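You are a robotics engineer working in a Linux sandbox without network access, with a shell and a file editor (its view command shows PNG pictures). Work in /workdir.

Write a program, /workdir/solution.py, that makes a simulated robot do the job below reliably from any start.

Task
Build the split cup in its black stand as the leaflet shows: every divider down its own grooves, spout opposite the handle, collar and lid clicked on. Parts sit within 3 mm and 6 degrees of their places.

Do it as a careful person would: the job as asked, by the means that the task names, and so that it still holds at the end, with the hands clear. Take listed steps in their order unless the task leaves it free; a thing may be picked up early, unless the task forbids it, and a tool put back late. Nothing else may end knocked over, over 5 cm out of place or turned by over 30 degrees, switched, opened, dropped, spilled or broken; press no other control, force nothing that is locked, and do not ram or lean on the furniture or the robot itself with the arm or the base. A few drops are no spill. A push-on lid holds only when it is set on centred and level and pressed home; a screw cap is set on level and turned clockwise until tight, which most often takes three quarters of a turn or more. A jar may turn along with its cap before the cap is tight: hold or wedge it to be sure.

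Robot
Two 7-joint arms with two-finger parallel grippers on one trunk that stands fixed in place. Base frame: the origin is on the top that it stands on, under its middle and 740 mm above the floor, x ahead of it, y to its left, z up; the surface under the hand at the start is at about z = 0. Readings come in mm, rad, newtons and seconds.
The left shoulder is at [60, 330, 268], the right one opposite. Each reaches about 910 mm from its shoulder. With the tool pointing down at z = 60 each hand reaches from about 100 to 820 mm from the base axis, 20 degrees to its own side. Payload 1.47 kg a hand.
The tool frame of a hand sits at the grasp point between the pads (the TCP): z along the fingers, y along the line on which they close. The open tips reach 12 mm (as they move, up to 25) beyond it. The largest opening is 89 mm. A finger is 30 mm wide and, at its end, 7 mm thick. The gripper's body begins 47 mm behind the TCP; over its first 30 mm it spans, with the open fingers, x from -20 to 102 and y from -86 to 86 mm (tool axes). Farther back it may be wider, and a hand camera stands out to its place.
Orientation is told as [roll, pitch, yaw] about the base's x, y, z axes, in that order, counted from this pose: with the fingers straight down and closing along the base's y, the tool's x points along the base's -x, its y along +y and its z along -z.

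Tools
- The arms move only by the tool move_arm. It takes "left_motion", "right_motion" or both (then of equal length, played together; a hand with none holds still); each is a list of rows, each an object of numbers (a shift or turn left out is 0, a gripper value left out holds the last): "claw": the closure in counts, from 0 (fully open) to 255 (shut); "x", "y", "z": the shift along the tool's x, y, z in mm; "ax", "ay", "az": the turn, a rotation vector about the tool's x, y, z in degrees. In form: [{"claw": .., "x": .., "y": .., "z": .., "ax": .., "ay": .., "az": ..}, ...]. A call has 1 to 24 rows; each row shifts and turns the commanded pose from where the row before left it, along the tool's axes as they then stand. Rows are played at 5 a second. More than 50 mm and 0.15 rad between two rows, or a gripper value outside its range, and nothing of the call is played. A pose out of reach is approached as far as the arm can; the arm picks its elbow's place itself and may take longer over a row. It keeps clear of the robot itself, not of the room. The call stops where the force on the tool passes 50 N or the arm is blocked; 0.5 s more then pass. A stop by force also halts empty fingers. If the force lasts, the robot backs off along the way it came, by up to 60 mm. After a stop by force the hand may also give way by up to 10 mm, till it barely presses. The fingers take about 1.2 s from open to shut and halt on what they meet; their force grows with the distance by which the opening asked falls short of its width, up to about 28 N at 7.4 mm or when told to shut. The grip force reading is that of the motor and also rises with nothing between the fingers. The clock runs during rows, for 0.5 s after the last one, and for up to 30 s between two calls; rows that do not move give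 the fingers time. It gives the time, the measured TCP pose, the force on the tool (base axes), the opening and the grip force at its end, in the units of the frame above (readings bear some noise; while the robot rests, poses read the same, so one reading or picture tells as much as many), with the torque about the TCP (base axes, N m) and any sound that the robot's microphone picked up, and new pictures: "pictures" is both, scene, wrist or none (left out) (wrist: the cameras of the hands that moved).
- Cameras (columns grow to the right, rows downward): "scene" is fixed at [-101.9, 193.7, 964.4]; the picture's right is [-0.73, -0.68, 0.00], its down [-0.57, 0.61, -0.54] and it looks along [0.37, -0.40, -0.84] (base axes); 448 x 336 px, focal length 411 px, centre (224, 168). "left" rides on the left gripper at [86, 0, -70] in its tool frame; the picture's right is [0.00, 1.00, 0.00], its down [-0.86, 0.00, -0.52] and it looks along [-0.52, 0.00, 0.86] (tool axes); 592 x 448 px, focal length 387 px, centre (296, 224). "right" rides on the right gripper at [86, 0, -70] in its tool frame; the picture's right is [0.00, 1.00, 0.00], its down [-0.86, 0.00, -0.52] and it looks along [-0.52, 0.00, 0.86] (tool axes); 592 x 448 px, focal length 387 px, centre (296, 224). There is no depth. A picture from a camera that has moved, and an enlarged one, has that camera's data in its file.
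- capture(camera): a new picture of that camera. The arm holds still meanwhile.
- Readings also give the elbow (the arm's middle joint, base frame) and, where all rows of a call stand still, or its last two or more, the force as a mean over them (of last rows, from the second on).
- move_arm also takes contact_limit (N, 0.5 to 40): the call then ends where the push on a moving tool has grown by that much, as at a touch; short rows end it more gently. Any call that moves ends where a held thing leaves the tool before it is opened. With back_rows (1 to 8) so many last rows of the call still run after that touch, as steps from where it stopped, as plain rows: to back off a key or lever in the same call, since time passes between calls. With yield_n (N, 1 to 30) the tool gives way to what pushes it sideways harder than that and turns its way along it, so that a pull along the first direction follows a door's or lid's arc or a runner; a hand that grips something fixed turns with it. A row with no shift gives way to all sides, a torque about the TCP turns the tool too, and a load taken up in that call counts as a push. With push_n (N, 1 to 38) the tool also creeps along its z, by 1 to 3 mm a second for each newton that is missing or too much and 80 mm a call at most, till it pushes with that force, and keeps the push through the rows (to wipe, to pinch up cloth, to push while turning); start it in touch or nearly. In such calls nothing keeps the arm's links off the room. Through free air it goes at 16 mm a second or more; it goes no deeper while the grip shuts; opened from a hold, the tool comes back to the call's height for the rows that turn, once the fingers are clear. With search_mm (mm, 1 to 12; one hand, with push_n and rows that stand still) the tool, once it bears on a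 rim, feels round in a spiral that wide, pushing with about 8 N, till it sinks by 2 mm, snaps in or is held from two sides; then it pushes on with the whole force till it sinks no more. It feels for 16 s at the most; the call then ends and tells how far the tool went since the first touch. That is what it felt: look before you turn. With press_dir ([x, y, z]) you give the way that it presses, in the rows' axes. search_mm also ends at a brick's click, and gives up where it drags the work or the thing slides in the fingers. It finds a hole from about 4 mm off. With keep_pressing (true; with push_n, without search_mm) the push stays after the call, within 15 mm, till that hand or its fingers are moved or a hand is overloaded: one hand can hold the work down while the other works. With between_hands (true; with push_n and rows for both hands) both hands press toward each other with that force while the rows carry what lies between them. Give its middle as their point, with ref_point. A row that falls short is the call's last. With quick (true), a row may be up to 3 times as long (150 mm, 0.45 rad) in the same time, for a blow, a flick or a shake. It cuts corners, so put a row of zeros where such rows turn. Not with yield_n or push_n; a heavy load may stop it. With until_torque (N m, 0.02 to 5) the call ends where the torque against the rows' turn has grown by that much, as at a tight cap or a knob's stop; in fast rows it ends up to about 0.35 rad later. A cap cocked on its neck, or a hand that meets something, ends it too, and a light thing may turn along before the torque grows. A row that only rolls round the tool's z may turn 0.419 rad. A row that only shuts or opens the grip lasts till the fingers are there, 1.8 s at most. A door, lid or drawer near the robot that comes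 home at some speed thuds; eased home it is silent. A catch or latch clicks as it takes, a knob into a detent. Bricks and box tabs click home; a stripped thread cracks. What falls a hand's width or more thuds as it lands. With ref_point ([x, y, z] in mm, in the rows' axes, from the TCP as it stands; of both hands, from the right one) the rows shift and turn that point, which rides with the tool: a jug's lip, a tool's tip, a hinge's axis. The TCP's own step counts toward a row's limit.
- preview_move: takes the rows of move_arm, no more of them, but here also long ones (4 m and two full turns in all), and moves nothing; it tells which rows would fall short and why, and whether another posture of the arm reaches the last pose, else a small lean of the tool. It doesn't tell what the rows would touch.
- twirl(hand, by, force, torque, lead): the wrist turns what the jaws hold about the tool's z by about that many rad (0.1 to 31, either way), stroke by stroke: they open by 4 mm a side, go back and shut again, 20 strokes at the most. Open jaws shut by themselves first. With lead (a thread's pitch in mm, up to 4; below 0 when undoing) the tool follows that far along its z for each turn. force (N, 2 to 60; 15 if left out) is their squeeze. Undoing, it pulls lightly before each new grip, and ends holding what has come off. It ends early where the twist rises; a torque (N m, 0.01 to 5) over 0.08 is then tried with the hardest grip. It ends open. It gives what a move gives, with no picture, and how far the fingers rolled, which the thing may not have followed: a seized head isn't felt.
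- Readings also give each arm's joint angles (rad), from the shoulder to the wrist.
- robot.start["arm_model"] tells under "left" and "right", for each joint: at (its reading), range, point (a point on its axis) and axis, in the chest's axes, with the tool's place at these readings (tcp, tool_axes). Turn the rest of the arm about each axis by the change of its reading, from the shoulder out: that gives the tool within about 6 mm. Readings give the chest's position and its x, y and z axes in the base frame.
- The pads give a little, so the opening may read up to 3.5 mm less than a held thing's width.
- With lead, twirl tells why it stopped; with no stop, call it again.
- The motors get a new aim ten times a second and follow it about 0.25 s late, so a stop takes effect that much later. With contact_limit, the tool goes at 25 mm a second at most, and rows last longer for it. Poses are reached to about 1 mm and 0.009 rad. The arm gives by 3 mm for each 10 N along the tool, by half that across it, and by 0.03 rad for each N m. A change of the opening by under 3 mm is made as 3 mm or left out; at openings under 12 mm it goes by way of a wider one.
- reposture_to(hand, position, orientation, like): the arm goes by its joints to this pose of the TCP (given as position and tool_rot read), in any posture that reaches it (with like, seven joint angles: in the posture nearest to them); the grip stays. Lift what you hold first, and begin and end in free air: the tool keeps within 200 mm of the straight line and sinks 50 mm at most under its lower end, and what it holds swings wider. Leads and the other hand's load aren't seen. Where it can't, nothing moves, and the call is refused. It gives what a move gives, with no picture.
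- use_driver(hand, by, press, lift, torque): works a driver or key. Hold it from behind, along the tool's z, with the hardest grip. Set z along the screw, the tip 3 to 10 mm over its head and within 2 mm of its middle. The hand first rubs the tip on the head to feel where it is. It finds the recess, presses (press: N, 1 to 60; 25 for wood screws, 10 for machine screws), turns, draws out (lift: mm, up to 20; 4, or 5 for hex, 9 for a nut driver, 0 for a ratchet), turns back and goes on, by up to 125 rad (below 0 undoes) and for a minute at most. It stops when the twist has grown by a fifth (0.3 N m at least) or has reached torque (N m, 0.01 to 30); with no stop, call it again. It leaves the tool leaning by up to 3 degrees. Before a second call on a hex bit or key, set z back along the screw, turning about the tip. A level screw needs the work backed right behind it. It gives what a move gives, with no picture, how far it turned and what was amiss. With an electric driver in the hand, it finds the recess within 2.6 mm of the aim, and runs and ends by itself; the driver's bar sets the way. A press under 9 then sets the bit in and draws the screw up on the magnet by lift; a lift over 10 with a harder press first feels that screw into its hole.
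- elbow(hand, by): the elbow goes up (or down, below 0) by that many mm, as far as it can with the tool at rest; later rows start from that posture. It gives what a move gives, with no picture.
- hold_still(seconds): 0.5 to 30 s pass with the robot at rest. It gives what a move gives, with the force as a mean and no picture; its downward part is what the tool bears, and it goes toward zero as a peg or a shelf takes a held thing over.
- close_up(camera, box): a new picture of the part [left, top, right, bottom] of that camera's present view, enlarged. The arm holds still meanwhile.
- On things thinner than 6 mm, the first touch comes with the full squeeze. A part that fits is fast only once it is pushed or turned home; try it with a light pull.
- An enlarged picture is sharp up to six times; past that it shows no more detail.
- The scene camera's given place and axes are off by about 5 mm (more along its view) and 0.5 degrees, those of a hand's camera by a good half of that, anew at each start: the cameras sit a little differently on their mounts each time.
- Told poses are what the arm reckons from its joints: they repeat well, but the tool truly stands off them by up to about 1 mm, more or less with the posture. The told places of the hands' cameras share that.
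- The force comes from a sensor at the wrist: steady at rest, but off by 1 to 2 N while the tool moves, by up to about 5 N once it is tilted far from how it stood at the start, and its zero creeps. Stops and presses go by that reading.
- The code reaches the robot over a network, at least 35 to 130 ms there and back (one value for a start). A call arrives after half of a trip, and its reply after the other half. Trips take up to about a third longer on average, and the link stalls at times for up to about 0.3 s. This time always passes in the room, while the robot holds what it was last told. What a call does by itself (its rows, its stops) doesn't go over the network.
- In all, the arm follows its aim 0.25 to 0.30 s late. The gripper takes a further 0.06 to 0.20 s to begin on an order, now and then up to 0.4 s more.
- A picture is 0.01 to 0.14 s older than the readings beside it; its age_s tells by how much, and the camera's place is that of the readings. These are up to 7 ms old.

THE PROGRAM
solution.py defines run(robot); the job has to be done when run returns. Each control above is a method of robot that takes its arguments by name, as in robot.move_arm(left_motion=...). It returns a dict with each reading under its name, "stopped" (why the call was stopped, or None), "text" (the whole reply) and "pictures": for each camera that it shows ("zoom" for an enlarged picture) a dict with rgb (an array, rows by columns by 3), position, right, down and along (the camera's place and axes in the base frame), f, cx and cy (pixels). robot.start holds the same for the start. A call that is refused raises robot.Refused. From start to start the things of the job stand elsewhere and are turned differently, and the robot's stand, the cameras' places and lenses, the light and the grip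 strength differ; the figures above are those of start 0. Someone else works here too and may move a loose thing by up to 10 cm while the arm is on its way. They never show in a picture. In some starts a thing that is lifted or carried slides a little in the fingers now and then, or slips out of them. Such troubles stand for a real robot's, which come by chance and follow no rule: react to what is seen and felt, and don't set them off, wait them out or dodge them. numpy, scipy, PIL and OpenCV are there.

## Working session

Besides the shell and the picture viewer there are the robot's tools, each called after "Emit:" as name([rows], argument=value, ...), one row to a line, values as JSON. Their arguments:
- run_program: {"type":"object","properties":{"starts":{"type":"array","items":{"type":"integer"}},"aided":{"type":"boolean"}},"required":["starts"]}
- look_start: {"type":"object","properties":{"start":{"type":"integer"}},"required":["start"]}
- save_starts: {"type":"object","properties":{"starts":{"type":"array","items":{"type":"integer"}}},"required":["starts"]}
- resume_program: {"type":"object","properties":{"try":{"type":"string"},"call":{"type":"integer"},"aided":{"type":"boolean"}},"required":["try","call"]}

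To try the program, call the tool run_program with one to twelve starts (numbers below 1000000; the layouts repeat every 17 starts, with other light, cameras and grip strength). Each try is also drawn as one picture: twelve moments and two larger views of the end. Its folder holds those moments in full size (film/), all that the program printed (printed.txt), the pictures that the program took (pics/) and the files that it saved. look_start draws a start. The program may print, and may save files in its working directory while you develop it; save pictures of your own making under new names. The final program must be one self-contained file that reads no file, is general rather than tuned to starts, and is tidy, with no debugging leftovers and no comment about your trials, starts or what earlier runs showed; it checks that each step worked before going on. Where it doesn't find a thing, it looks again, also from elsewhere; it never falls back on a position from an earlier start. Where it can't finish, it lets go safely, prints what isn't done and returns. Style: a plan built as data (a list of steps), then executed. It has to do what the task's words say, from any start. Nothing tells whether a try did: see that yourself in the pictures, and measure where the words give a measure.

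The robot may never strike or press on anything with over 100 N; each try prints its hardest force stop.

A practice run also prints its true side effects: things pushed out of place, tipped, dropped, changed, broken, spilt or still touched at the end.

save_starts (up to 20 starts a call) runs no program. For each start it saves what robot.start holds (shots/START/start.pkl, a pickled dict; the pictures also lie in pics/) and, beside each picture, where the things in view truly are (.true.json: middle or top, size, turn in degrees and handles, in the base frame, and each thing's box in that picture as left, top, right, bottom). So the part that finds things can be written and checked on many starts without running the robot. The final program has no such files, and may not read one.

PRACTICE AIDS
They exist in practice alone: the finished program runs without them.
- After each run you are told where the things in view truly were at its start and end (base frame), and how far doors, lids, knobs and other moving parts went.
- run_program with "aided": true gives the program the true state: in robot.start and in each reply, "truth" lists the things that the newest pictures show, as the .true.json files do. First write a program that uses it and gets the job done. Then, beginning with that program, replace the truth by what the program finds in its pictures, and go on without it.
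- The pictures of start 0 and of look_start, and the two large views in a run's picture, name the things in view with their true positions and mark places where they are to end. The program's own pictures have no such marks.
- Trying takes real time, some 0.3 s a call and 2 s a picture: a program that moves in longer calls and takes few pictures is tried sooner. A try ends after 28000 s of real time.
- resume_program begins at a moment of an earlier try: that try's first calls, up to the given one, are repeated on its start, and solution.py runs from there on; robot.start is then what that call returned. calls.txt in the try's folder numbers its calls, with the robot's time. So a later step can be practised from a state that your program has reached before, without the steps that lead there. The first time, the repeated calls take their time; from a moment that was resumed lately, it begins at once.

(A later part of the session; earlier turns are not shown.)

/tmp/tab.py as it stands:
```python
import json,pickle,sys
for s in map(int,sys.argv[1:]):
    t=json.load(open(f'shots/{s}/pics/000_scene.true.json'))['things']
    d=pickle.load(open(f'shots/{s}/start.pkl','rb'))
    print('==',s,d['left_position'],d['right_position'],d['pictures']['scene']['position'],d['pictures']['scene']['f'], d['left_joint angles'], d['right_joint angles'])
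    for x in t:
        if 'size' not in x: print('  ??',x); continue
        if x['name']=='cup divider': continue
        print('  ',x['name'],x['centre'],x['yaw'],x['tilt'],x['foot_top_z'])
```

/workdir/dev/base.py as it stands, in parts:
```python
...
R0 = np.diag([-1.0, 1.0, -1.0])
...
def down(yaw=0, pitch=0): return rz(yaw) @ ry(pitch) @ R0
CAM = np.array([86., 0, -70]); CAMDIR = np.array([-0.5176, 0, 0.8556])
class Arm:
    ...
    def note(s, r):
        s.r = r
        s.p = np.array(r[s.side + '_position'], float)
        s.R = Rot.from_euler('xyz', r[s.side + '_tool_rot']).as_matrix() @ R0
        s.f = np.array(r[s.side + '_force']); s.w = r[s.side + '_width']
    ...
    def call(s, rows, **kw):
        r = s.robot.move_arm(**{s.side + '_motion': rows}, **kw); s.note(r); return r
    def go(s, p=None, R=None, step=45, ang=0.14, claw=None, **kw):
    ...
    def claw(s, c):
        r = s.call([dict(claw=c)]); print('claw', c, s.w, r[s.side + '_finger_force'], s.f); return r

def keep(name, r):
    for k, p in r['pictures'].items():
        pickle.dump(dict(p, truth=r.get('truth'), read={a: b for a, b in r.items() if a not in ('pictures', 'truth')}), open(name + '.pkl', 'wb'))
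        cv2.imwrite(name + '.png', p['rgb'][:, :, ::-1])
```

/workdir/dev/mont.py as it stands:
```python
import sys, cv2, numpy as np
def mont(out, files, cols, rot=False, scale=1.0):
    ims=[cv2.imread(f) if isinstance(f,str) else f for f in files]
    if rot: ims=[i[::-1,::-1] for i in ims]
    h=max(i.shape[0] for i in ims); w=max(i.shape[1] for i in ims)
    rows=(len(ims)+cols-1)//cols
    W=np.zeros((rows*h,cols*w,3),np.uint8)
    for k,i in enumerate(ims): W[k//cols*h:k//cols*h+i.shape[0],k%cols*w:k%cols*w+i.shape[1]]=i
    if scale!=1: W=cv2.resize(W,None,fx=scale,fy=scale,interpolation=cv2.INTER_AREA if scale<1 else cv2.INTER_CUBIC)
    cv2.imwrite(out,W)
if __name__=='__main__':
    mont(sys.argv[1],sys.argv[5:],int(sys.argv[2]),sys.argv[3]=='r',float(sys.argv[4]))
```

View /tmp/a.png

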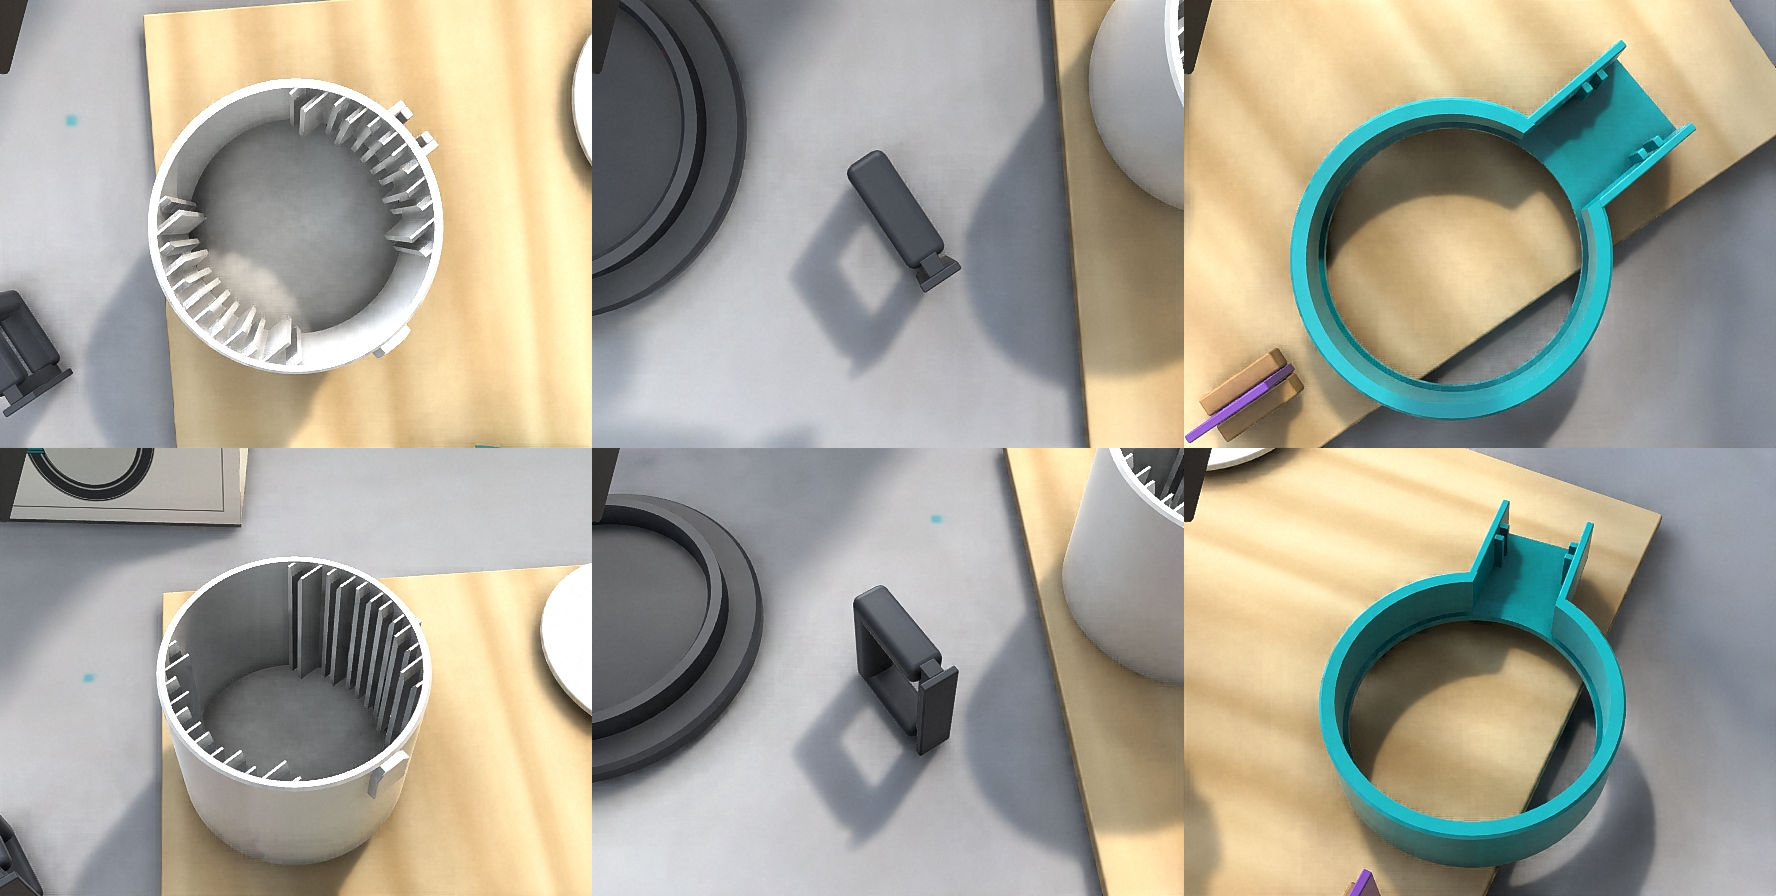

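View /tmp/b.png

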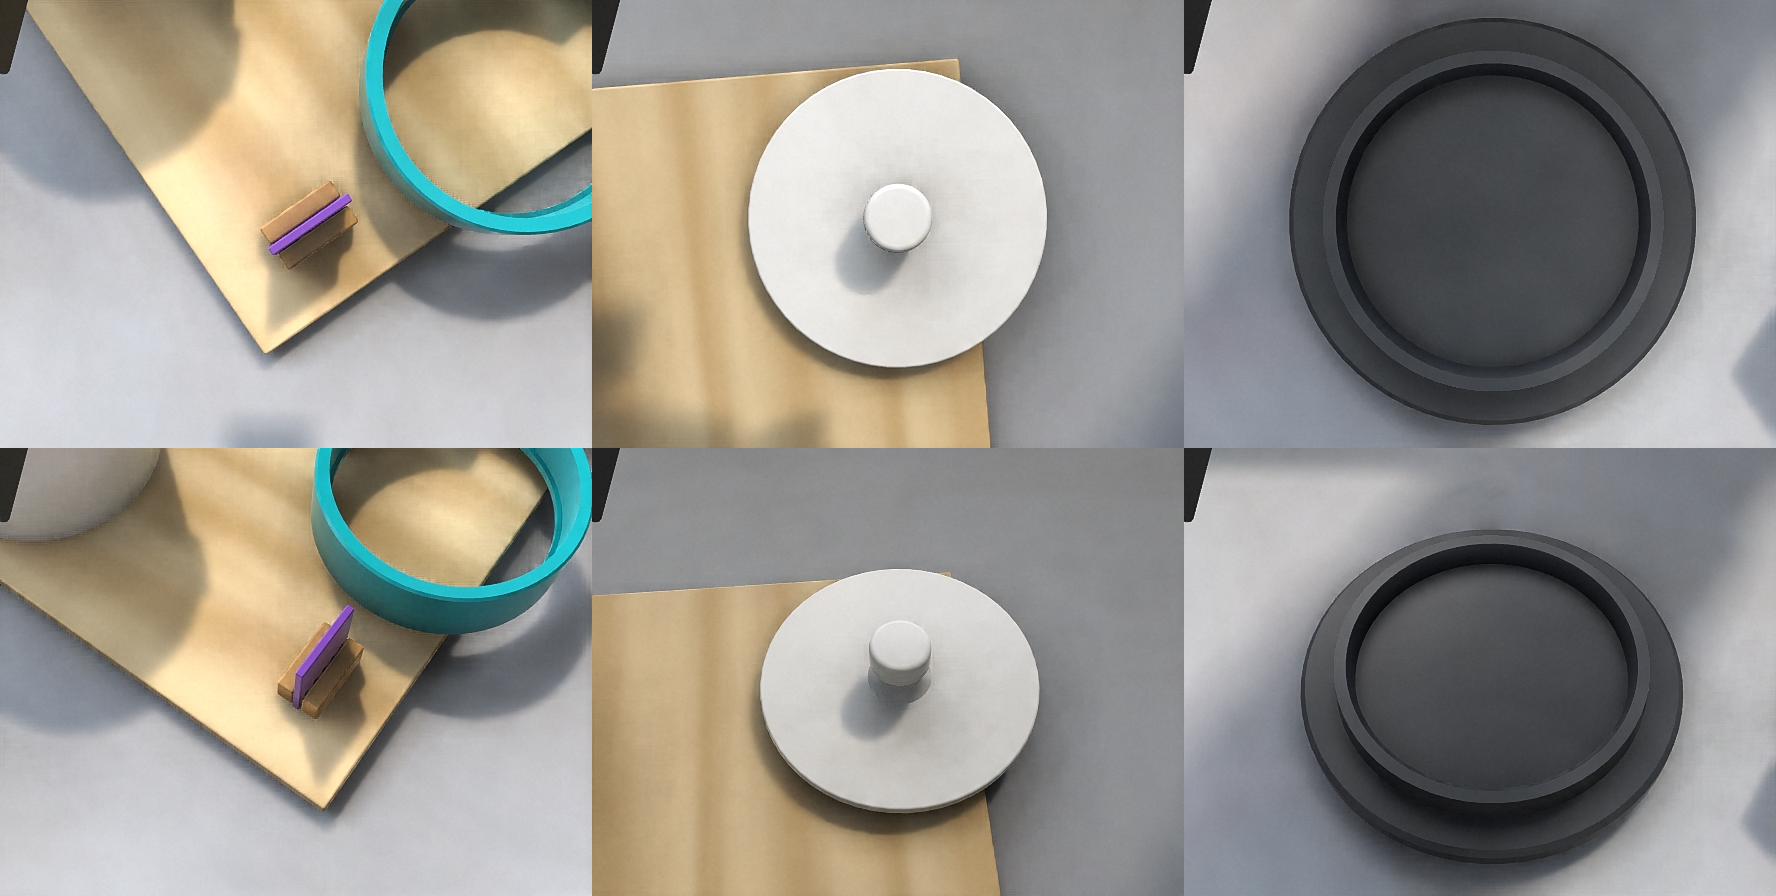

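```bash
cd /workdir
cp /tmp/tab.py dev/tab.py
cat > dev/kin.py <<'E'
class Chain:
    def __init__(self, model, start):
        axes, origin = np.array(start['chest axes'], float).T, np.array(start['chest position'], float)
        self.at = np.array(model['at'])
        self.low, self.high = np.array(model['range']).T
        self.points = np.array(model['point']) @ axes.T + origin
        self.axes = np.array(model['axis']) @ axes.T
        self.axes /= np.linalg.norm(self.axes, axis=1)[:, None]
        self.tcp = axes @ model['tcp'] + origin
        self.tool = Rot.from_matrix(axes @ np.array(model['tool_axes']).T).as_matrix()
        self.sign = np.sign(self.axes[0, 2])
    def forward(self, q):
        q = np.atleast_2d(q); n = len(q)
        R, t = np.tile(np.eye(3), (n, 1, 1)), np.zeros((n, 3))
        P, A = np.empty((n, 7, 3)), np.empty((n, 7, 3))
        for j in range(7):
            P[:, j], A[:, j] = R @ self.points[j] + t, R @ self.axes[j]
            R = R @ Rot.from_rotvec(np.outer(q[:, j] - self.at[j], self.axes[j])).as_matrix()
            t = P[:, j] - R @ self.points[j]
        return R @ self.tcp + t, R @ self.tool, P, A
    def inverse(self, p, R, swivel=0.0):
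        p, R = np.atleast_2d(p), np.reshape(R, (-1, 3, 3)); n = len(p)
        w = p - 247 * R[:, :, 2] - self.points[0]
        q = np.tile([0, -0.2, swivel, 2.2, 0, 1.14, 0.0], (n, 1))
        q[:, 0] = self.sign * np.arctan2(w[:, 1], w[:, 0]) - swivel
        _, R1, _, A = self.forward(q)
        q[:, 6] = np.arctan2(np.sum(np.cross(R1[:, :, 1], R[:, :, 1]) * A[:, 6], 1), np.sum(R1[:, :, 1] * R[:, :, 1], 1))
        for it in range(30):
            p1, R1, P, A = self.forward(q)
            e = np.hstack([(p - p1) / 300, Rot.from_matrix(R @ R1.transpose(0, 2, 1)).as_rotvec()])
            J = np.concatenate([np.cross(A, p1[:, None] - P) / 300, A], 2).transpose(0, 2, 1)
            pull = np.zeros((n, 7))
            if it < 22:
                pull[:, 2], pull[:, 4] = 0.5 * (swivel - q[:, 2]), -0.15 * q[:, 4]
            rest = e - (J @ pull[..., None])[..., 0]
            dq = pull + (J.transpose(0, 2, 1) @ np.linalg.solve(J @ J.transpose(0, 2, 1) + 1e-3 * np.eye(6), rest[..., None]))[..., 0]
            q += dq * np.minimum(1, 0.5 / (np.abs(dq).max(1, keepdims=True) + 1e-9))
            q[:, :6] = np.clip(q[:, :6], self.low[:6] + 0.03, self.high[:6] - 0.03)
        q[:, 6] = (q[:, 6] + np.pi) % (2 * np.pi) - np.pi
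        return q, (np.linalg.norm(e, axis=1) < 2e-3) & (np.abs(q[:, 6]) < self.high[6] - 0.03)

def jump(s, p, R):
    if not hasattr(s, 'chain'): s.chain = Chain(s.robot.start['arm_model'][s.side], s.robot.start)
    q, ok = s.chain.inverse(np.array(p, float), R)
    try:
        r = s.robot.reposture_to(hand=s.side, position=[float(v) for v in p], orientation=[float(v) for v in Rot.from_matrix(R @ R0).as_euler('xyz')], like=[float(v) for v in q[0]])
    except s.robot.Refused as e:
        print('REFUSED', s.side, np.round(p), ok, np.round(q, 2), e); return False
    s.note(r)
    print(s.side, 'jump', ok, np.round(p), 'err', np.round(s.p - p, 2), np.round(np.degrees(Rot.from_matrix(s.R @ R.T).as_rotvec()), 2), 'dq', np.round(np.array(r[s.side + '_joint angles']) - q[0], 2), r['stopped'], r['time_s'])
    return True
def jview(s, target, dist, yaw, pitch=0):
    R = down(yaw, pitch)
    return s.jump(np.array(target, float) - R @ CAMDIR * dist - R @ CAM, R)
Arm.jump, Arm.jview = jump, jview
def zoom(robot, side, name, z, u=296, v=224):
    keep(name, robot.close_up(camera=side, box=[u - 296 / z, v - 224 / z, u + 296 / z, v + 224 / z]))
E
cat > dev/e2.py <<'E'
def run(robot):
    L, Rr = Arm(robot, 'left'), Arm(robot, 'right')
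    L.jump([330, 350, 330], down(90))
    Rr.jump([350, -400, 300], down(180))
    for d in [{}, {}, dict(x=.2), dict(x=.2), dict(x=.2), dict(x=-.2), dict(x=-.2), dict(y=.5), dict(y=-.5), dict(z=.5), dict(z=-.5), dict(az=.3), dict(az=-.3), dict(ax=.3), dict(ax=-.3), dict(z=40), {}, dict(z=40), dict(z=-40), dict(z=-40), {}]:
        r = Rr.call([dict(d, claw=0)]); print(d, r['right_position'], r['right_tool_rot'], r['time_s'])
    print(robot.preview_move(right_motion=[dict(x=-250, z=250)]))
    k = 0
    for yaw, pitch, dist in [(0, 0, 220), (60, 31, 220), (90, 0, 200), (180, 20, 240), (270, 0, 220), (240, 31, 400), (90, -25, 240)]:
        if Rr.jview([357, -208, 15], dist, yaw, pitch): zoom(robot, 'right', f'stand{k}', dist / 135)
        k += 1
    Rr.jump([350, -400, 300], down(90))
    k = 0
    for yaw, pitch, dist in [(40, 31, 220), (130, 0, 220), (130, -35, 240), (40, 0, 220), (220, 0, 220), (220, 31, 200), (40, -25, 240)]:
        if Rr.jview([374, -455, 75], dist, yaw, pitch): zoom(robot, 'right', f'cup{k}', dist / 108)
        k += 1
    k = 0
    for yaw, pitch, dist in [(40, 31, 200), (130, 0, 200), (130, -30, 200)]:
        if Rr.jview([406, -494, 80], dist, yaw, pitch): zoom(robot, 'right', f'slot{k}', 5)
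        k += 1
    Rr.jump([350, -400, 300], down(90))
    k = 0
    for yaw, pitch, dist in [(100, 31, 220), (101, 0, 220), (101, -30, 240), (191, 0, 220), (191, -25, 240), (11, 0, 220)]:
        if Rr.jview([231, -549, 30], dist, yaw, pitch): zoom(robot, 'right', f'collar{k}', dist / 130)
        k += 1
    k = 0
    for yaw, pitch, dist in [(101, 31, 200), (101, -30, 200), (191, -10, 200)]:
        if Rr.jview([241, -602, 30], dist, yaw, pitch): zoom(robot, 'right', f'spout{k}', 4)
        k += 1
    Rr.jump([350, -400, 300], down(90))
    for c in (0, 128, 200, 255):
        Rr.claw(c); keep(f'finger{c}', robot.capture(camera='right'))
E
cat dev/base.py dev/kin.py dev/e2.py > solution.py
cat > /tmp/t.py <<'E'
exec(open('/workdir/solution.py').read())
d=pickle.load(open('/workdir/shots/15/start.pkl','rb'))
for side in ('left','right'):
    c=Chain(d['arm_model'][side],d)
    for y in (0,90,180,270): print(c.inverse([350,-200,100],down(y)))
print(c.forward([-1.625, -0.543, 1.719, 2.035, 0.51, 1.637, 2.979])[0])
E
python3 /tmp/t.py
```

```text
(array([[ 1.07038285e+00,  5.82304945e-01, -9.48594545e-06,
         1.61213488e+00, -5.08082143e-05,  9.47213666e-01,
        -2.07175418e+00]]), array([ True]))
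(array([[ 1.07027042e+00,  5.82411005e-01, -9.50759231e-06,
         1.61196145e+00, -5.01323351e-05,  9.47281469e-01,
        -5.01070704e-01]]), array([ True]))
(array([[ 1.07021724e+00,  5.82186588e-01, -9.47772984e-06,
         1.61232832e+00, -4.96305950e-05,  9.47138487e-01,
         1.06967219e+00]]), array([ True]))
(array([[ 1.07032968e+00,  5.82080536e-01, -9.45600463e-06,
         1.61250172e+00, -5.03066086e-05,  9.47070702e-01,
         2.64058138e+00]]), array([ True]))
(array([[ 4.21059394e-01, -2.92930042e-01,  4.12929556e-06,
         2.75249718e+00, -3.55273707e-05,  6.82089098e-01,
        -2.72018097e+00]]), array([ True]))
(array([[ 4.21099674e-01, -2.92583436e-01,  4.23719355e-06,
         2.75219368e+00, -3.56974483e-05,  6.82045955e-01,
         1.99224852e+00]]), array([ True]))
(array([[ 4.21392200e-01, -2.92631160e-01,  4.84106373e-06,
         2.75223552e+00, -3.53566701e-05,  6.82051689e-01,
         4.21745037e-01]]), array([ True]))
(array([[ 4.21352004e-01, -2.92977795e-01,  4.73302725e-06,
         2.75253903e+00, -3.51863330e-05,  6.82094852e-01,
        -1.14909172e+00]]), array([ True]))
[[ 393.70748385 -207.06079489  167.04713905]]
```

Emit:
run_program(starts=[15], aided=true)

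```text
start 15: the program ran to its end; ended at 109 s after 87 calls; force stops 0; side effects: none; picture: runs/004_start15/film.png
truly, at the start (base frame, mm): cup stand middle [357.0, -208.0, 11.0], turned -25.0 degrees; split cup middle [376.0, -456.0, 49.0], turned -50.0 degrees; cup divider middle [431.0, 161.0, 47.0], turned -90.0 degrees; cup divider middle [252.0, 32.0, 47.0], turned -90.0 degrees; cup divider middle [251.0, 160.0, 47.0], turned -90.0 degrees; cup divider middle [432.0, 33.0, 47.0], turned -90.0 degrees; cup divider middle [342.0, 32.0, 47.0], turned -90.0 degrees; cup divider middle [341.0, 160.0, 47.0], turned -90.0 degrees; cup handle middle [324.0, -335.0, 25.0], turned 34.0 degrees; spout comb middle [221.0, -446.0, 26.0], turned 5.0 degrees; spout collar middle [231.0, -549.0, 24.0], turned 101.0 degrees; cup lid middle [430.0, -622.0, 25.0], turned 61.0 degrees; parts board middle [340.0, 96.0, 14.0], turned -90.0 degrees; split cup leaflet middle [618.0, -216.0, 133.0], turned -92.0 degrees; parts board middle [338.0, -527.0, 11.0], turned -85.0 degrees
truly, at the end (base frame, mm): cup stand middle [357.0, -208.0, 11.0], turned -25.0 degrees; split cup middle [376.0, -456.0, 49.0], turned -50.0 degrees; cup divider middle [431.0, 161.0, 47.0], turned -90.0 degrees; cup divider middle [252.0, 32.0, 47.0], turned -90.0 degrees; cup divider middle [251.0, 160.0, 47.0], turned -90.0 degrees; cup divider middle [432.0, 33.0, 47.0], turned -90.0 degrees; cup divider middle [342.0, 32.0, 47.0], turned -90.0 degrees; cup divider middle [341.0, 160.0, 47.0], turned -90.0 degrees; cup handle middle [324.0, -335.0, 25.0], turned 34.0 degrees; spout comb middle [221.0, -446.0, 26.0], turned 5.0 degrees; spout collar middle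 [231.0, -549.0, 24.0], turned 101.0 degrees; cup lid middle [430.0, -622.0, 25.0], turned 61.0 degrees; parts board middle [338.0, -527.0, 11.0], turned -85.0 degrees; split cup leaflet middle [618.0, -216.0, 133.0], turned -92.0 degrees; parts board middle [340.0, 96.0, 14.0], turned -90.0 degrees
e 58.1
right jump [ True] [ 395. -437.  193.] err [-0.05  0.18 -0.23] [ 0.07 -0.09 -0.03] dq [ 0.02 -0.   -0.02  0.   -0.01  0.    0.01] None 62.4
right jump [ True] [ 346. -479.  171.] err [ 0.29 -0.28  0.3 ] [-0.04  0.05 -0.09] dq [-0.01  0.    0.01 -0.    0.    0.    0.  ] None 64.3
right jump [ True] [ 304. -514.  182.] err [-0.15 -0.07  0.19] [ 0.14 -0.01 -0.19] dq [-0.01  0.    0.01 -0.    0.01  0.   -0.  ] None 68.8
right jump [ True] [ 434. -470.  176.] err [0.51 0.18 0.2 ] [ 0.04  0.33 -0.16] dq [-0.1   0.    0.11 -0.01 -0.01  0.01  0.01] None 71.3
right jump [ True] [ 417. -507.  181.] err [-0.16 -0.28  0.38] [0.15 0.27 0.  ] dq [ 0.01  0.   -0.01 -0.01 -0.    0.01  0.  ] None 74.5
right jump [ True] [ 448. -544.  159.] err [ 0.15 -0.35 -0.51] [0.15 0.13 0.12] dq [ 0.    0.   -0.   -0.01  0.    0.   -0.  ] None 76.2
right jump [ True] [ 350 -400  300] err [-0.2  0.5 -0.4] [ 0.    0.11 -0.22] dq [-0.01  0.    0.01 -0.    0.    0.   -0.  ] None 78.4
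right jump [False] [ 225. -513.  146.] err [ 0.03  0.36 -0.5 ] [-0.02  0.15 -0.16] dq [ 0.73 -0.16 -0.81  0.03 -0.86  0.6   0.55] None 80.7
right jump [ True] [ 236. -576.  148.] err [0.28 0.26 0.17] [ 0.17  0.03 -0.1 ] dq [ 0.02  0.   -0.02 -0.   -0.01  0.    0.01] None 83.0
right jump [ True] [ 250. -648.  128.] err [ 0.07 -0.08 -0.6 ] [ 0.06 -0.19  0.07] dq [ 0.04  0.   -0.04 -0.    0.01  0.   -0.01] None 84.8
right jump [ True] [ 258. -544.  148.] err [-0.06 -0.12 -0.23] [-0.09 -0.13 -0.02] dq [ 0.03 -0.   -0.03  0.   -0.02 -0.    0.02] None 87.1
right jump [ True] [ 321. -531.  137.] err [-0.55 -0.12  0.09] [-0.15 -0.05 -0.24] dq [-0.02 -0.    0.02  0.    0.   -0.    0.  ] None 89.4
right jump [ True] [ 204. -554.  148.] err [-1.14 -0.68  0.17] [-0.02  0.11 -0.11] dq [-0.01  0.    0.01 -0.    0.01  0.   -0.01] None 93.1
right jump [False] [ 234. -566.  126.] err [-1.03  0.42 -0.4 ] [0.08 0.22 0.07] dq [ 0.1   0.03 -0.2   0.03 -0.29  0.05  0.17] None 95.0
right jump [ True] [ 254. -667.  109.] err [-0.64  0.03 -0.01] [-0.01  0.15 -0.13] dq [ 0.06 -0.   -0.07  0.    0.01  0.   -0.01] None 97.2
right jump [ True] [ 275. -595.  127.] err [ 0.03 -0.64  0.36] [-0.15 -0.12 -0.11] dq [ 0.02 -0.   -0.03  0.   -0.01 -0.    0.  ] None 100.2
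right jump [ True] [ 350 -400  300] err [ 0.1  0.  -0.4] [-0.11  0.   -0.1 ] dq [-0.02 -0.    0.01  0.    0.   -0.   -0.  ] None 103.6
claw 0 88.8 0.0 [ 0.2 -0.4 -0.1]
claw 128 43.9 0.0 [ 0.1 -0.3 -0.2]
claw 200 19.1 0.1 [ 0.2 -0.4 -0.2]
claw 255 0.0 22.0 [ 0.2 -0.3 -0.1]
```

```bash
cd /workdir && cut -c1-600 runs/004_start15/printed.txt | head -34; cd runs/004_start15; python3 ../../dev/mont.py /tmp/a.png 3 r 1 cup0.png cup1.png cup2.png cup3.png cup4.png cup6.png slot0.png slot1.png slot2.png
```

```text
left jump [ True] [330 350 330] err [-0.3  0.7 -0.4] [0.11 0.11 0.01] dq [-0.02 -0.    0.01  0.    0.01  0.   -0.01] None 1.8
right jump [ True] [ 350 -400  300] err [0.1 0.1 0.6] [-0.11 -0.23  0.21] dq [ 0.01 -0.   -0.01  0.   -0.01 -0.    0.  ] None 5.1
{} [350.0, -399.9, 300.3] [0.002, 0.004, -3.14] 5.9
{} [350.0, -399.9, 300.3] [0.002, 0.004, -3.14] 6.8
{'x': 0.2} [350.0, -399.9, 300.3] [0.002, 0.004, -3.14] 7.6
{'x': 0.2} [350.0, -399.9, 300.3] [0.002, 0.004, -3.14] 8.5
{'x': 0.2} [350.0, -399.9, 300.3] [0.002, 0.004, -3.14] 9.3
{'x': -0.2} [350.0, -399.9, 300.3] [0.002, 0.004, -3.14] 10.2
{'x': -0.2} [350.0, -399.9, 300.3] [0.002, 0.004, -3.14] 11.0
{'y': 0.5} [350.0, -399.9, 300.3] [0.002, 0.004, -3.14] 11.9
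{'y': -0.5} [350.0, -399.9, 300.3] [0.002, 0.004, -3.14] 12.7
{'z': 0.5} [350.0, -399.9, 300.3] [0.002, 0.004, -3.14] 13.6
{'z': -0.5} [350.0, -399.9, 300.3] [0.002, 0.004, -3.14] 14.4
{'az': 0.3} [350.0, -399.9, 300.2] [0.002, 0.003, 3.133] 15.3
{'az': -0.3} [350.0, -399.9, 300.2] [0.002, 0.004, -3.14] 16.1
{'ax': 0.3} [349.9, -400.2, 300.2] [-0.01, -0.002, -3.142] 17.0
{'ax': -0.3} [350.1, -399.9, 300.1] [0.002, 0.004, -3.14] 17.9
{'z': 40} [349.8, -399.9, 259.5] [0.002, 0.002, -3.14] 18.7
{} [349.9, -400.0, 259.9] [0.002, 0.004, -3.14] 19.6
{'z': 40} [350.1, -399.8, 220.3] [0.002, 0.002, -3.14] 20.4
{'z': -40} [350.0, -399.9, 260.1] [0.0, 0.002, -3.14] 21.3
{'z': -40} [350.1, -399.9, 300.0] [0.0, 0.002, -3.142] 22.1
{} [350.2, -399.9, 300.1] [0.0, 0.0, -3.141] 23.0
{'stopped': None, 'text': 'right hand would fall short: row 1 (row 1: joint 2, 4 at its end (1 is at the shoulder); short by 92.0 mm and 0.0 rad; no clear posture reaches the last pose from here)', 'right hand would fall short': 'row 1 (row 1: joint 2, 4 at its end (1 is at the shoulder); short by 92.0 mm and 0.0 rad; no clear posture reaches the last pose from here)', 'truth': [{'name': 'cup stand', 'centre': [357.0, -208.0, 11.0], 'size': [140.0, 140.0, 22.0], 'yaw': -25.0, 'tilt': 0, 'foot_top_z': [0.0, 22.0]}, {'name': 'split cup', 'centre': [376.0, -456.0, 49.0], 'size': [106.0, 101.0, 80
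right jump [ True] [ 329. -208.  133.] err [ 0.27 -0.5  -0.03] [-0.23  0.   -0.11] dq [ 0.04 -0.   -0.04 -0.   -0.03  0.    0.02] None 26.7
right jump [ True] [ 376. -176.  131.] err [-0.2  -0.05  0.1 ] [ 0.2  -0.23 -0.07] dq [-0.06 -0.    0.06  0.   -0.01 -0.    0.01] None 33.8
right jump [ True] [ 357. -226.  116.] err [ 0.4   0.12 -0.42] [ 0.11 -0.   -0.1 ] dq [-0.01  0.    0.01 -0.    0.01 -0.   -0.01] None 35.8
right jump [ True] [ 347. -208.  155.] err [-0.23  0.2  -0.16] [-0.    0.    0.26] dq [-0.   -0.    0.    0.    0.01 -0.   -0.01] None 38.2
right jump [ True] [ 357. -180.  133.] err [-0.1   0.23 -0.23] [-0.    0.11  0.1 ] dq [ 0.01  0.   -0.01 -0.   -0.    0.    0.  ] None 41.1
right jump [ True] [ 339. -240.  311.] err [-0.37  0.08  0.  ] [-0.08 -0.13 -0.18] dq [ 0.01 -0.01 -0.    0.   -0.01 -0.01  0.01] None 42.7
right jump [ True] [ 357. -300.  122.] err [ 0.    0.04 -0.21] [-0.13  0.21 -0.01] dq [-0.01  0.    0.01 -0.    0.    0.   -0.  ] None 46.1
right jump [ True] [ 350 -400  300] err [-0.2 -0.3  0.2] [-0.11 -0.17  0.01] dq [-0.01 -0.    0.01  0.    0.   -0.   -0.  ] None 47.8
right jump [ True] [ 402. -431.  191.] err [ 0.05  0.01 -0.3 ] [ 0.15 -0.03 -0.24] dq [-0.04  0.    0.04 -0.    0.   -0.   -0.  ] None 50.0
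right jump [ True] [ 392. -476.  193.] err [-0.42 -0.35  0.17] [ 0.23 -0.1  -0.11] dq [ 0.01  0.   -0.01 -0.   -0.    0.   -0.  ] None 53.3
```

View /tmp/a.png

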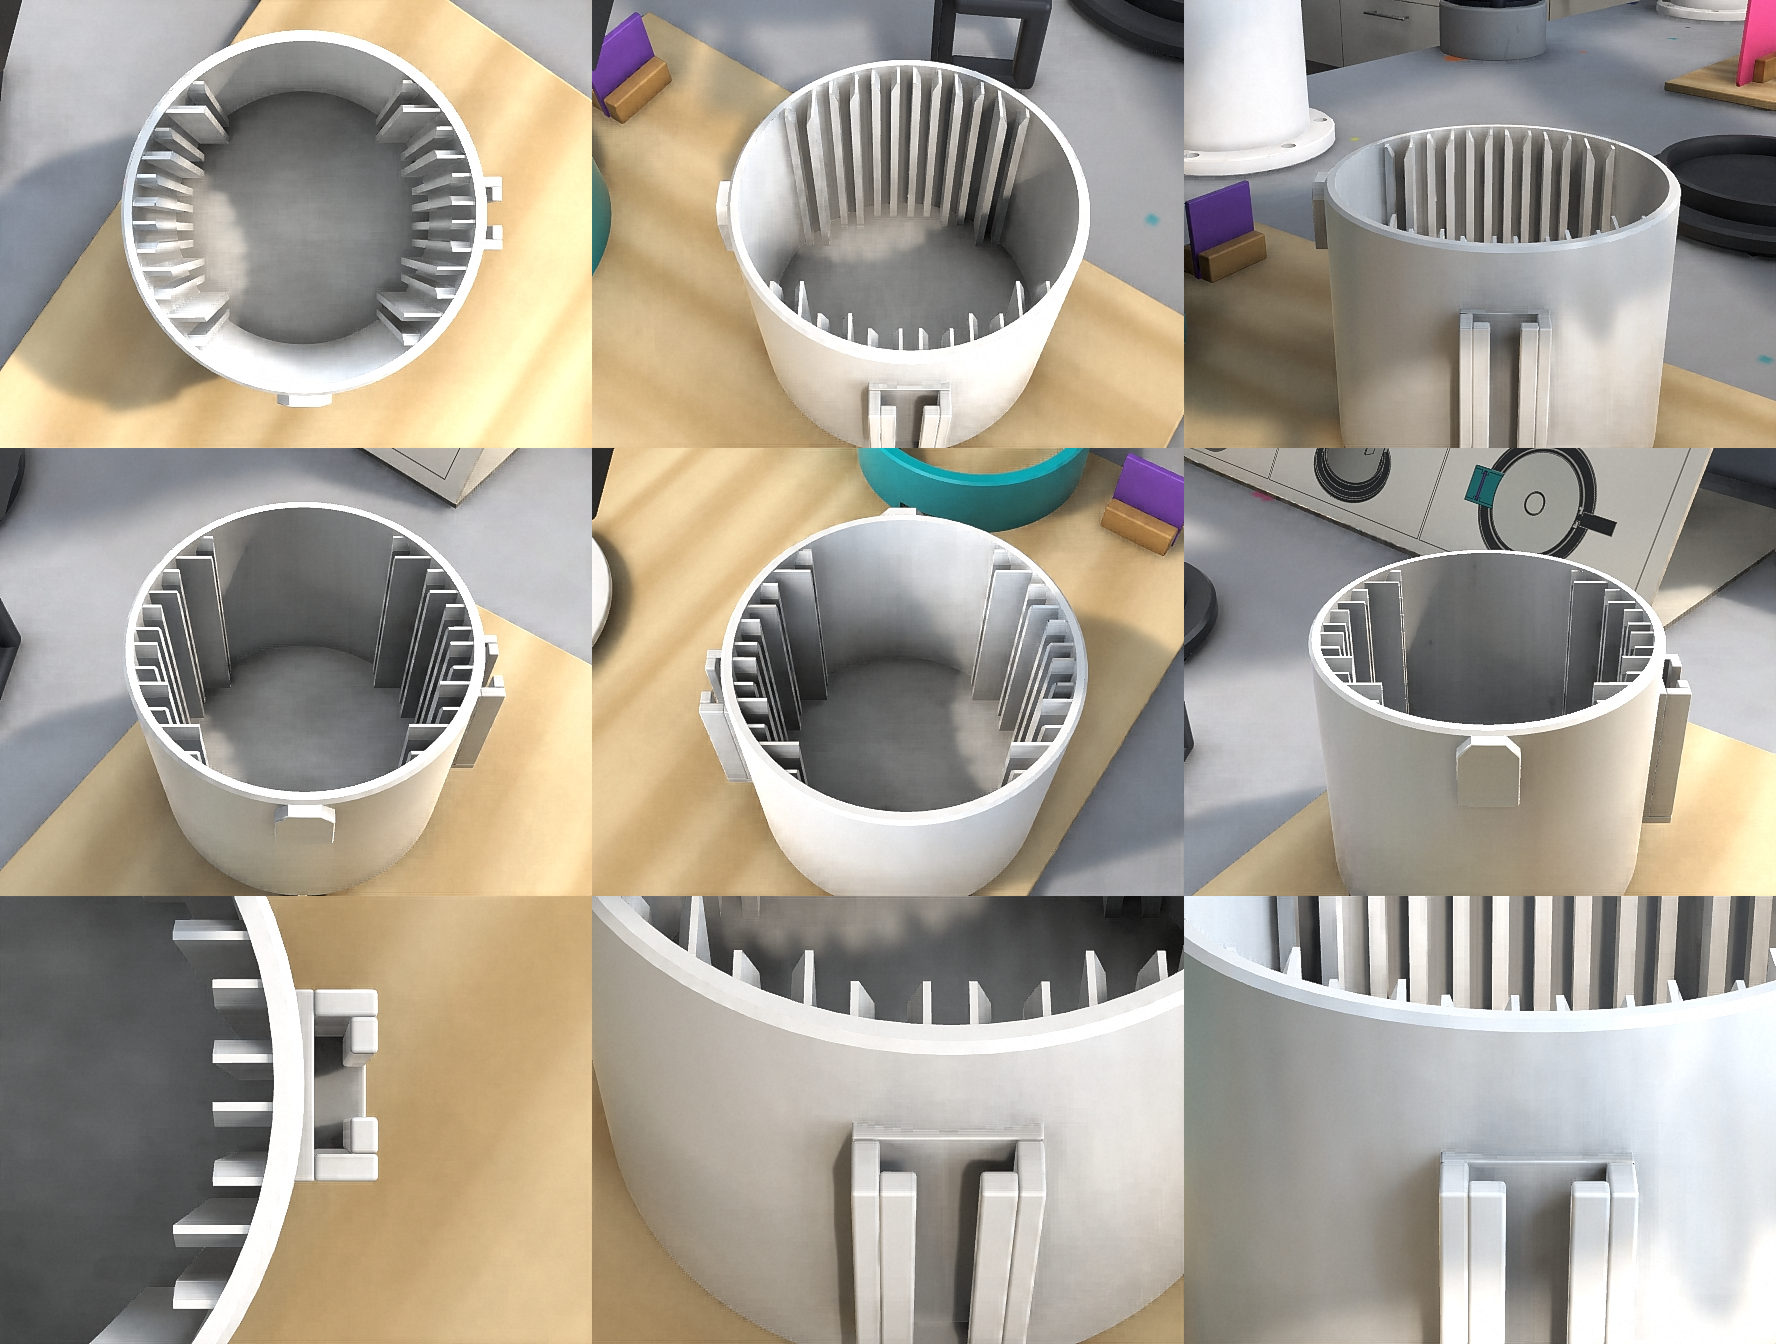

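```bash
cd /workdir/runs/004_start15; python3 ../../dev/mont.py /tmp/a.png 3 r 1 collar0.png collar2.png collar4.png spout0.png spout1.png spout2.png stand6.png finger128.png finger255.png
```

```text
(no output)
```

View /tmp/a.png

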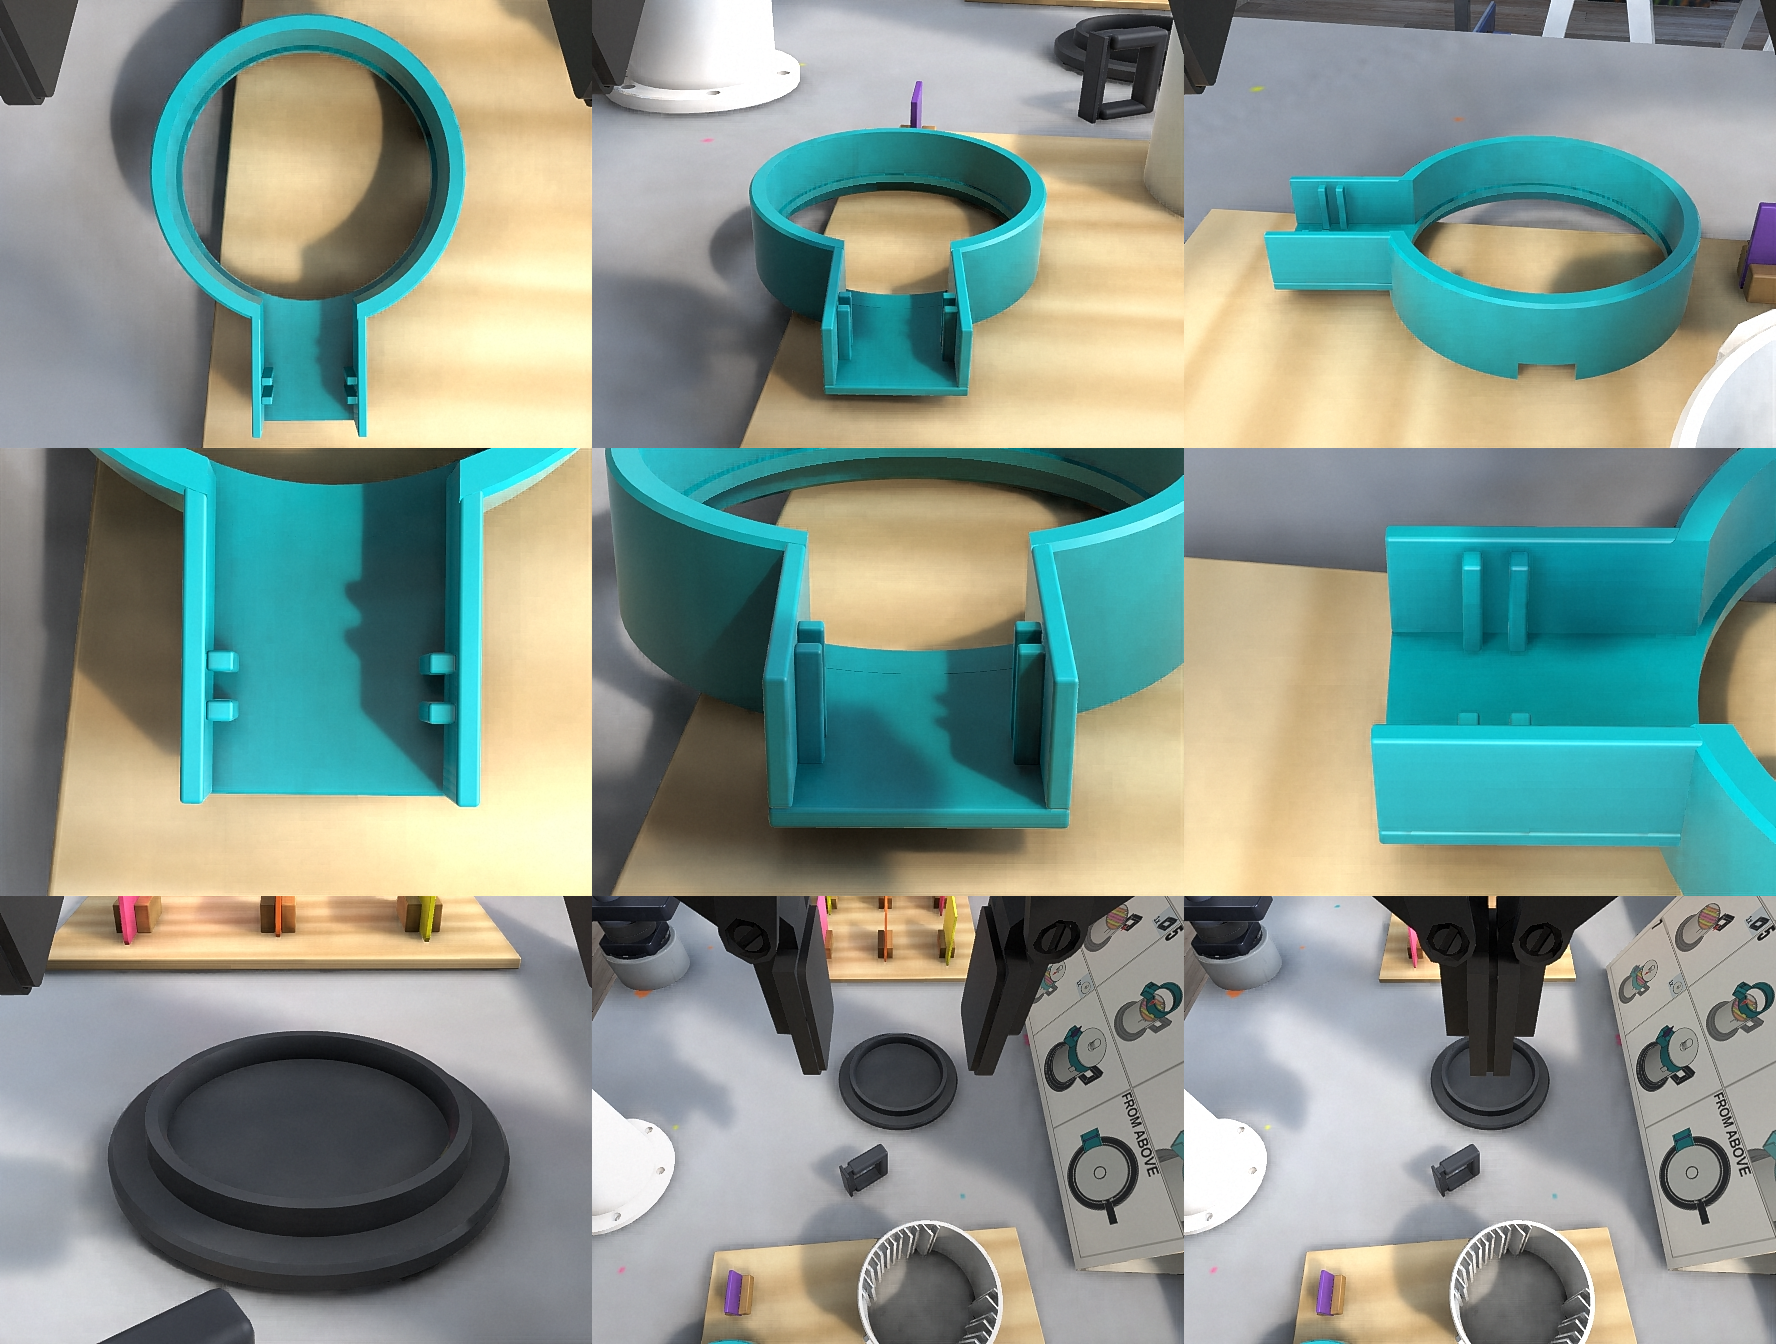

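```bash
cd /workdir
cat > dev/e3.py <<'E'
def run(robot):
    L, Rr = Arm(robot, 'left'), Arm(robot, 'right')
    L.jump([330, 350, 330], down(90))
    Rr.jump([350, -400, 300], down(180))
    for k, (yaw, pitch, dist) in enumerate([(124, 31, 220), (124, -20, 240), (214, 0, 240), (34, 0, 240), (304, -30, 220), (260, -10, 220)]):
        if Rr.jview([324, -335, 30], dist, yaw, pitch): zoom(robot, 'right', f'handle{k}', dist / 62)
    for k, (yaw, pitch, dist) in enumerate([(185, 31, 260), (175, -10, 260), (100, 0, 240), (275, 0, 240)]):
        if Rr.jview([221, -446, 30], dist, yaw, pitch): zoom(robot, 'right', f'comb{k}', dist / 50)
    for k, (yaw, pitch, dist) in enumerate([(90, 31, 220), (90, -35, 240), (180, 0, 240), (300, 0, 240)]):
        if Rr.jview([430, -622, 25], dist, yaw, pitch): zoom(robot, 'right', f'lid{k}', dist / 105)
    Rr.jump([350, -400, 300], down(90))
    for k, (yaw, pitch, dist) in enumerate([(90, 31, 240), (180, -20, 240), (135, 0, 240), (45, 0, 240)]):
        if L.jview([431, 161, 50], dist, yaw, pitch): zoom(robot, 'left', f'pink{k}', dist / 95)
    for name, c in (('pink', [431, 161]), ('yellow', [432, 33]), ('orange', [342, 32])):
        L.jump(c + [220], down(90)); L.claw(190)
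        L.go(c + [88], down(90)); L.claw(255); L.go(c + [220], down(90))
        keep('own_' + name, robot.capture(camera='left'))
        L.jump([380, -50, 260], down(0))
        for k, (yaw, pitch) in enumerate([(90, -58), (45, -58)]):
            if Rr.jview([380, -50, 218], 250, yaw, pitch): zoom(robot, 'right', f'held_{name}{k}', 2.6)
        L.jump(c + [220], down(90)); L.go(c + [115], down(90)); L.go(c + [89], down(90), contact_limit=5); L.claw(190); L.go(c + [220], down(90))
    L.claw(0)
    L.jump([380, 100, 300], down(-90))
    L.jview([380, -250, 230], 250, -90, -60)
    for name, c, z, yaw, zf in (('handle', [327, -333], 55, 214, 4), ('comb', [221, -446], 55, 185 - 90, 5), ('lid', [430, -622], 48, 180, 2.3), ('collar', [227.5 + 47.5, -531 + 9.3], 45, 101, 2)):
        Rr.jump(c + [220], down(yaw)); Rr.claw(150)
        Rr.go(c + [z], down(yaw)); Rr.claw(255); Rr.go(c + [220], down(yaw))
        print(name, robot.hold_still(seconds=1)['right_force'])
        keep('own_' + name, robot.capture(camera='right'))
        for k, R in enumerate([down(180), down(90), down(90, -40)]):
            Rr.jump(np.array([380, -250 - (48 if name == 'collar' and k == 0 else 0), 230]) - R[:, 2] * 27 - (np.array([48, 0, 0]) if name == 'collar' and k else 0), R)
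            zoom(robot, 'left', f'held_{name}{k}', zf)
        Rr.jump(c + [220], down(yaw)); Rr.go(c + [z + 20], down(yaw)); Rr.go(c + [z], down(yaw), contact_limit=5); Rr.claw(150); Rr.go(c + [220], down(yaw))
        print('empty', robot.hold_still(seconds=1)['right_force'])
E
cat dev/base.py dev/kin.py dev/e3.py > solution.py
```

```text
(no output)
```

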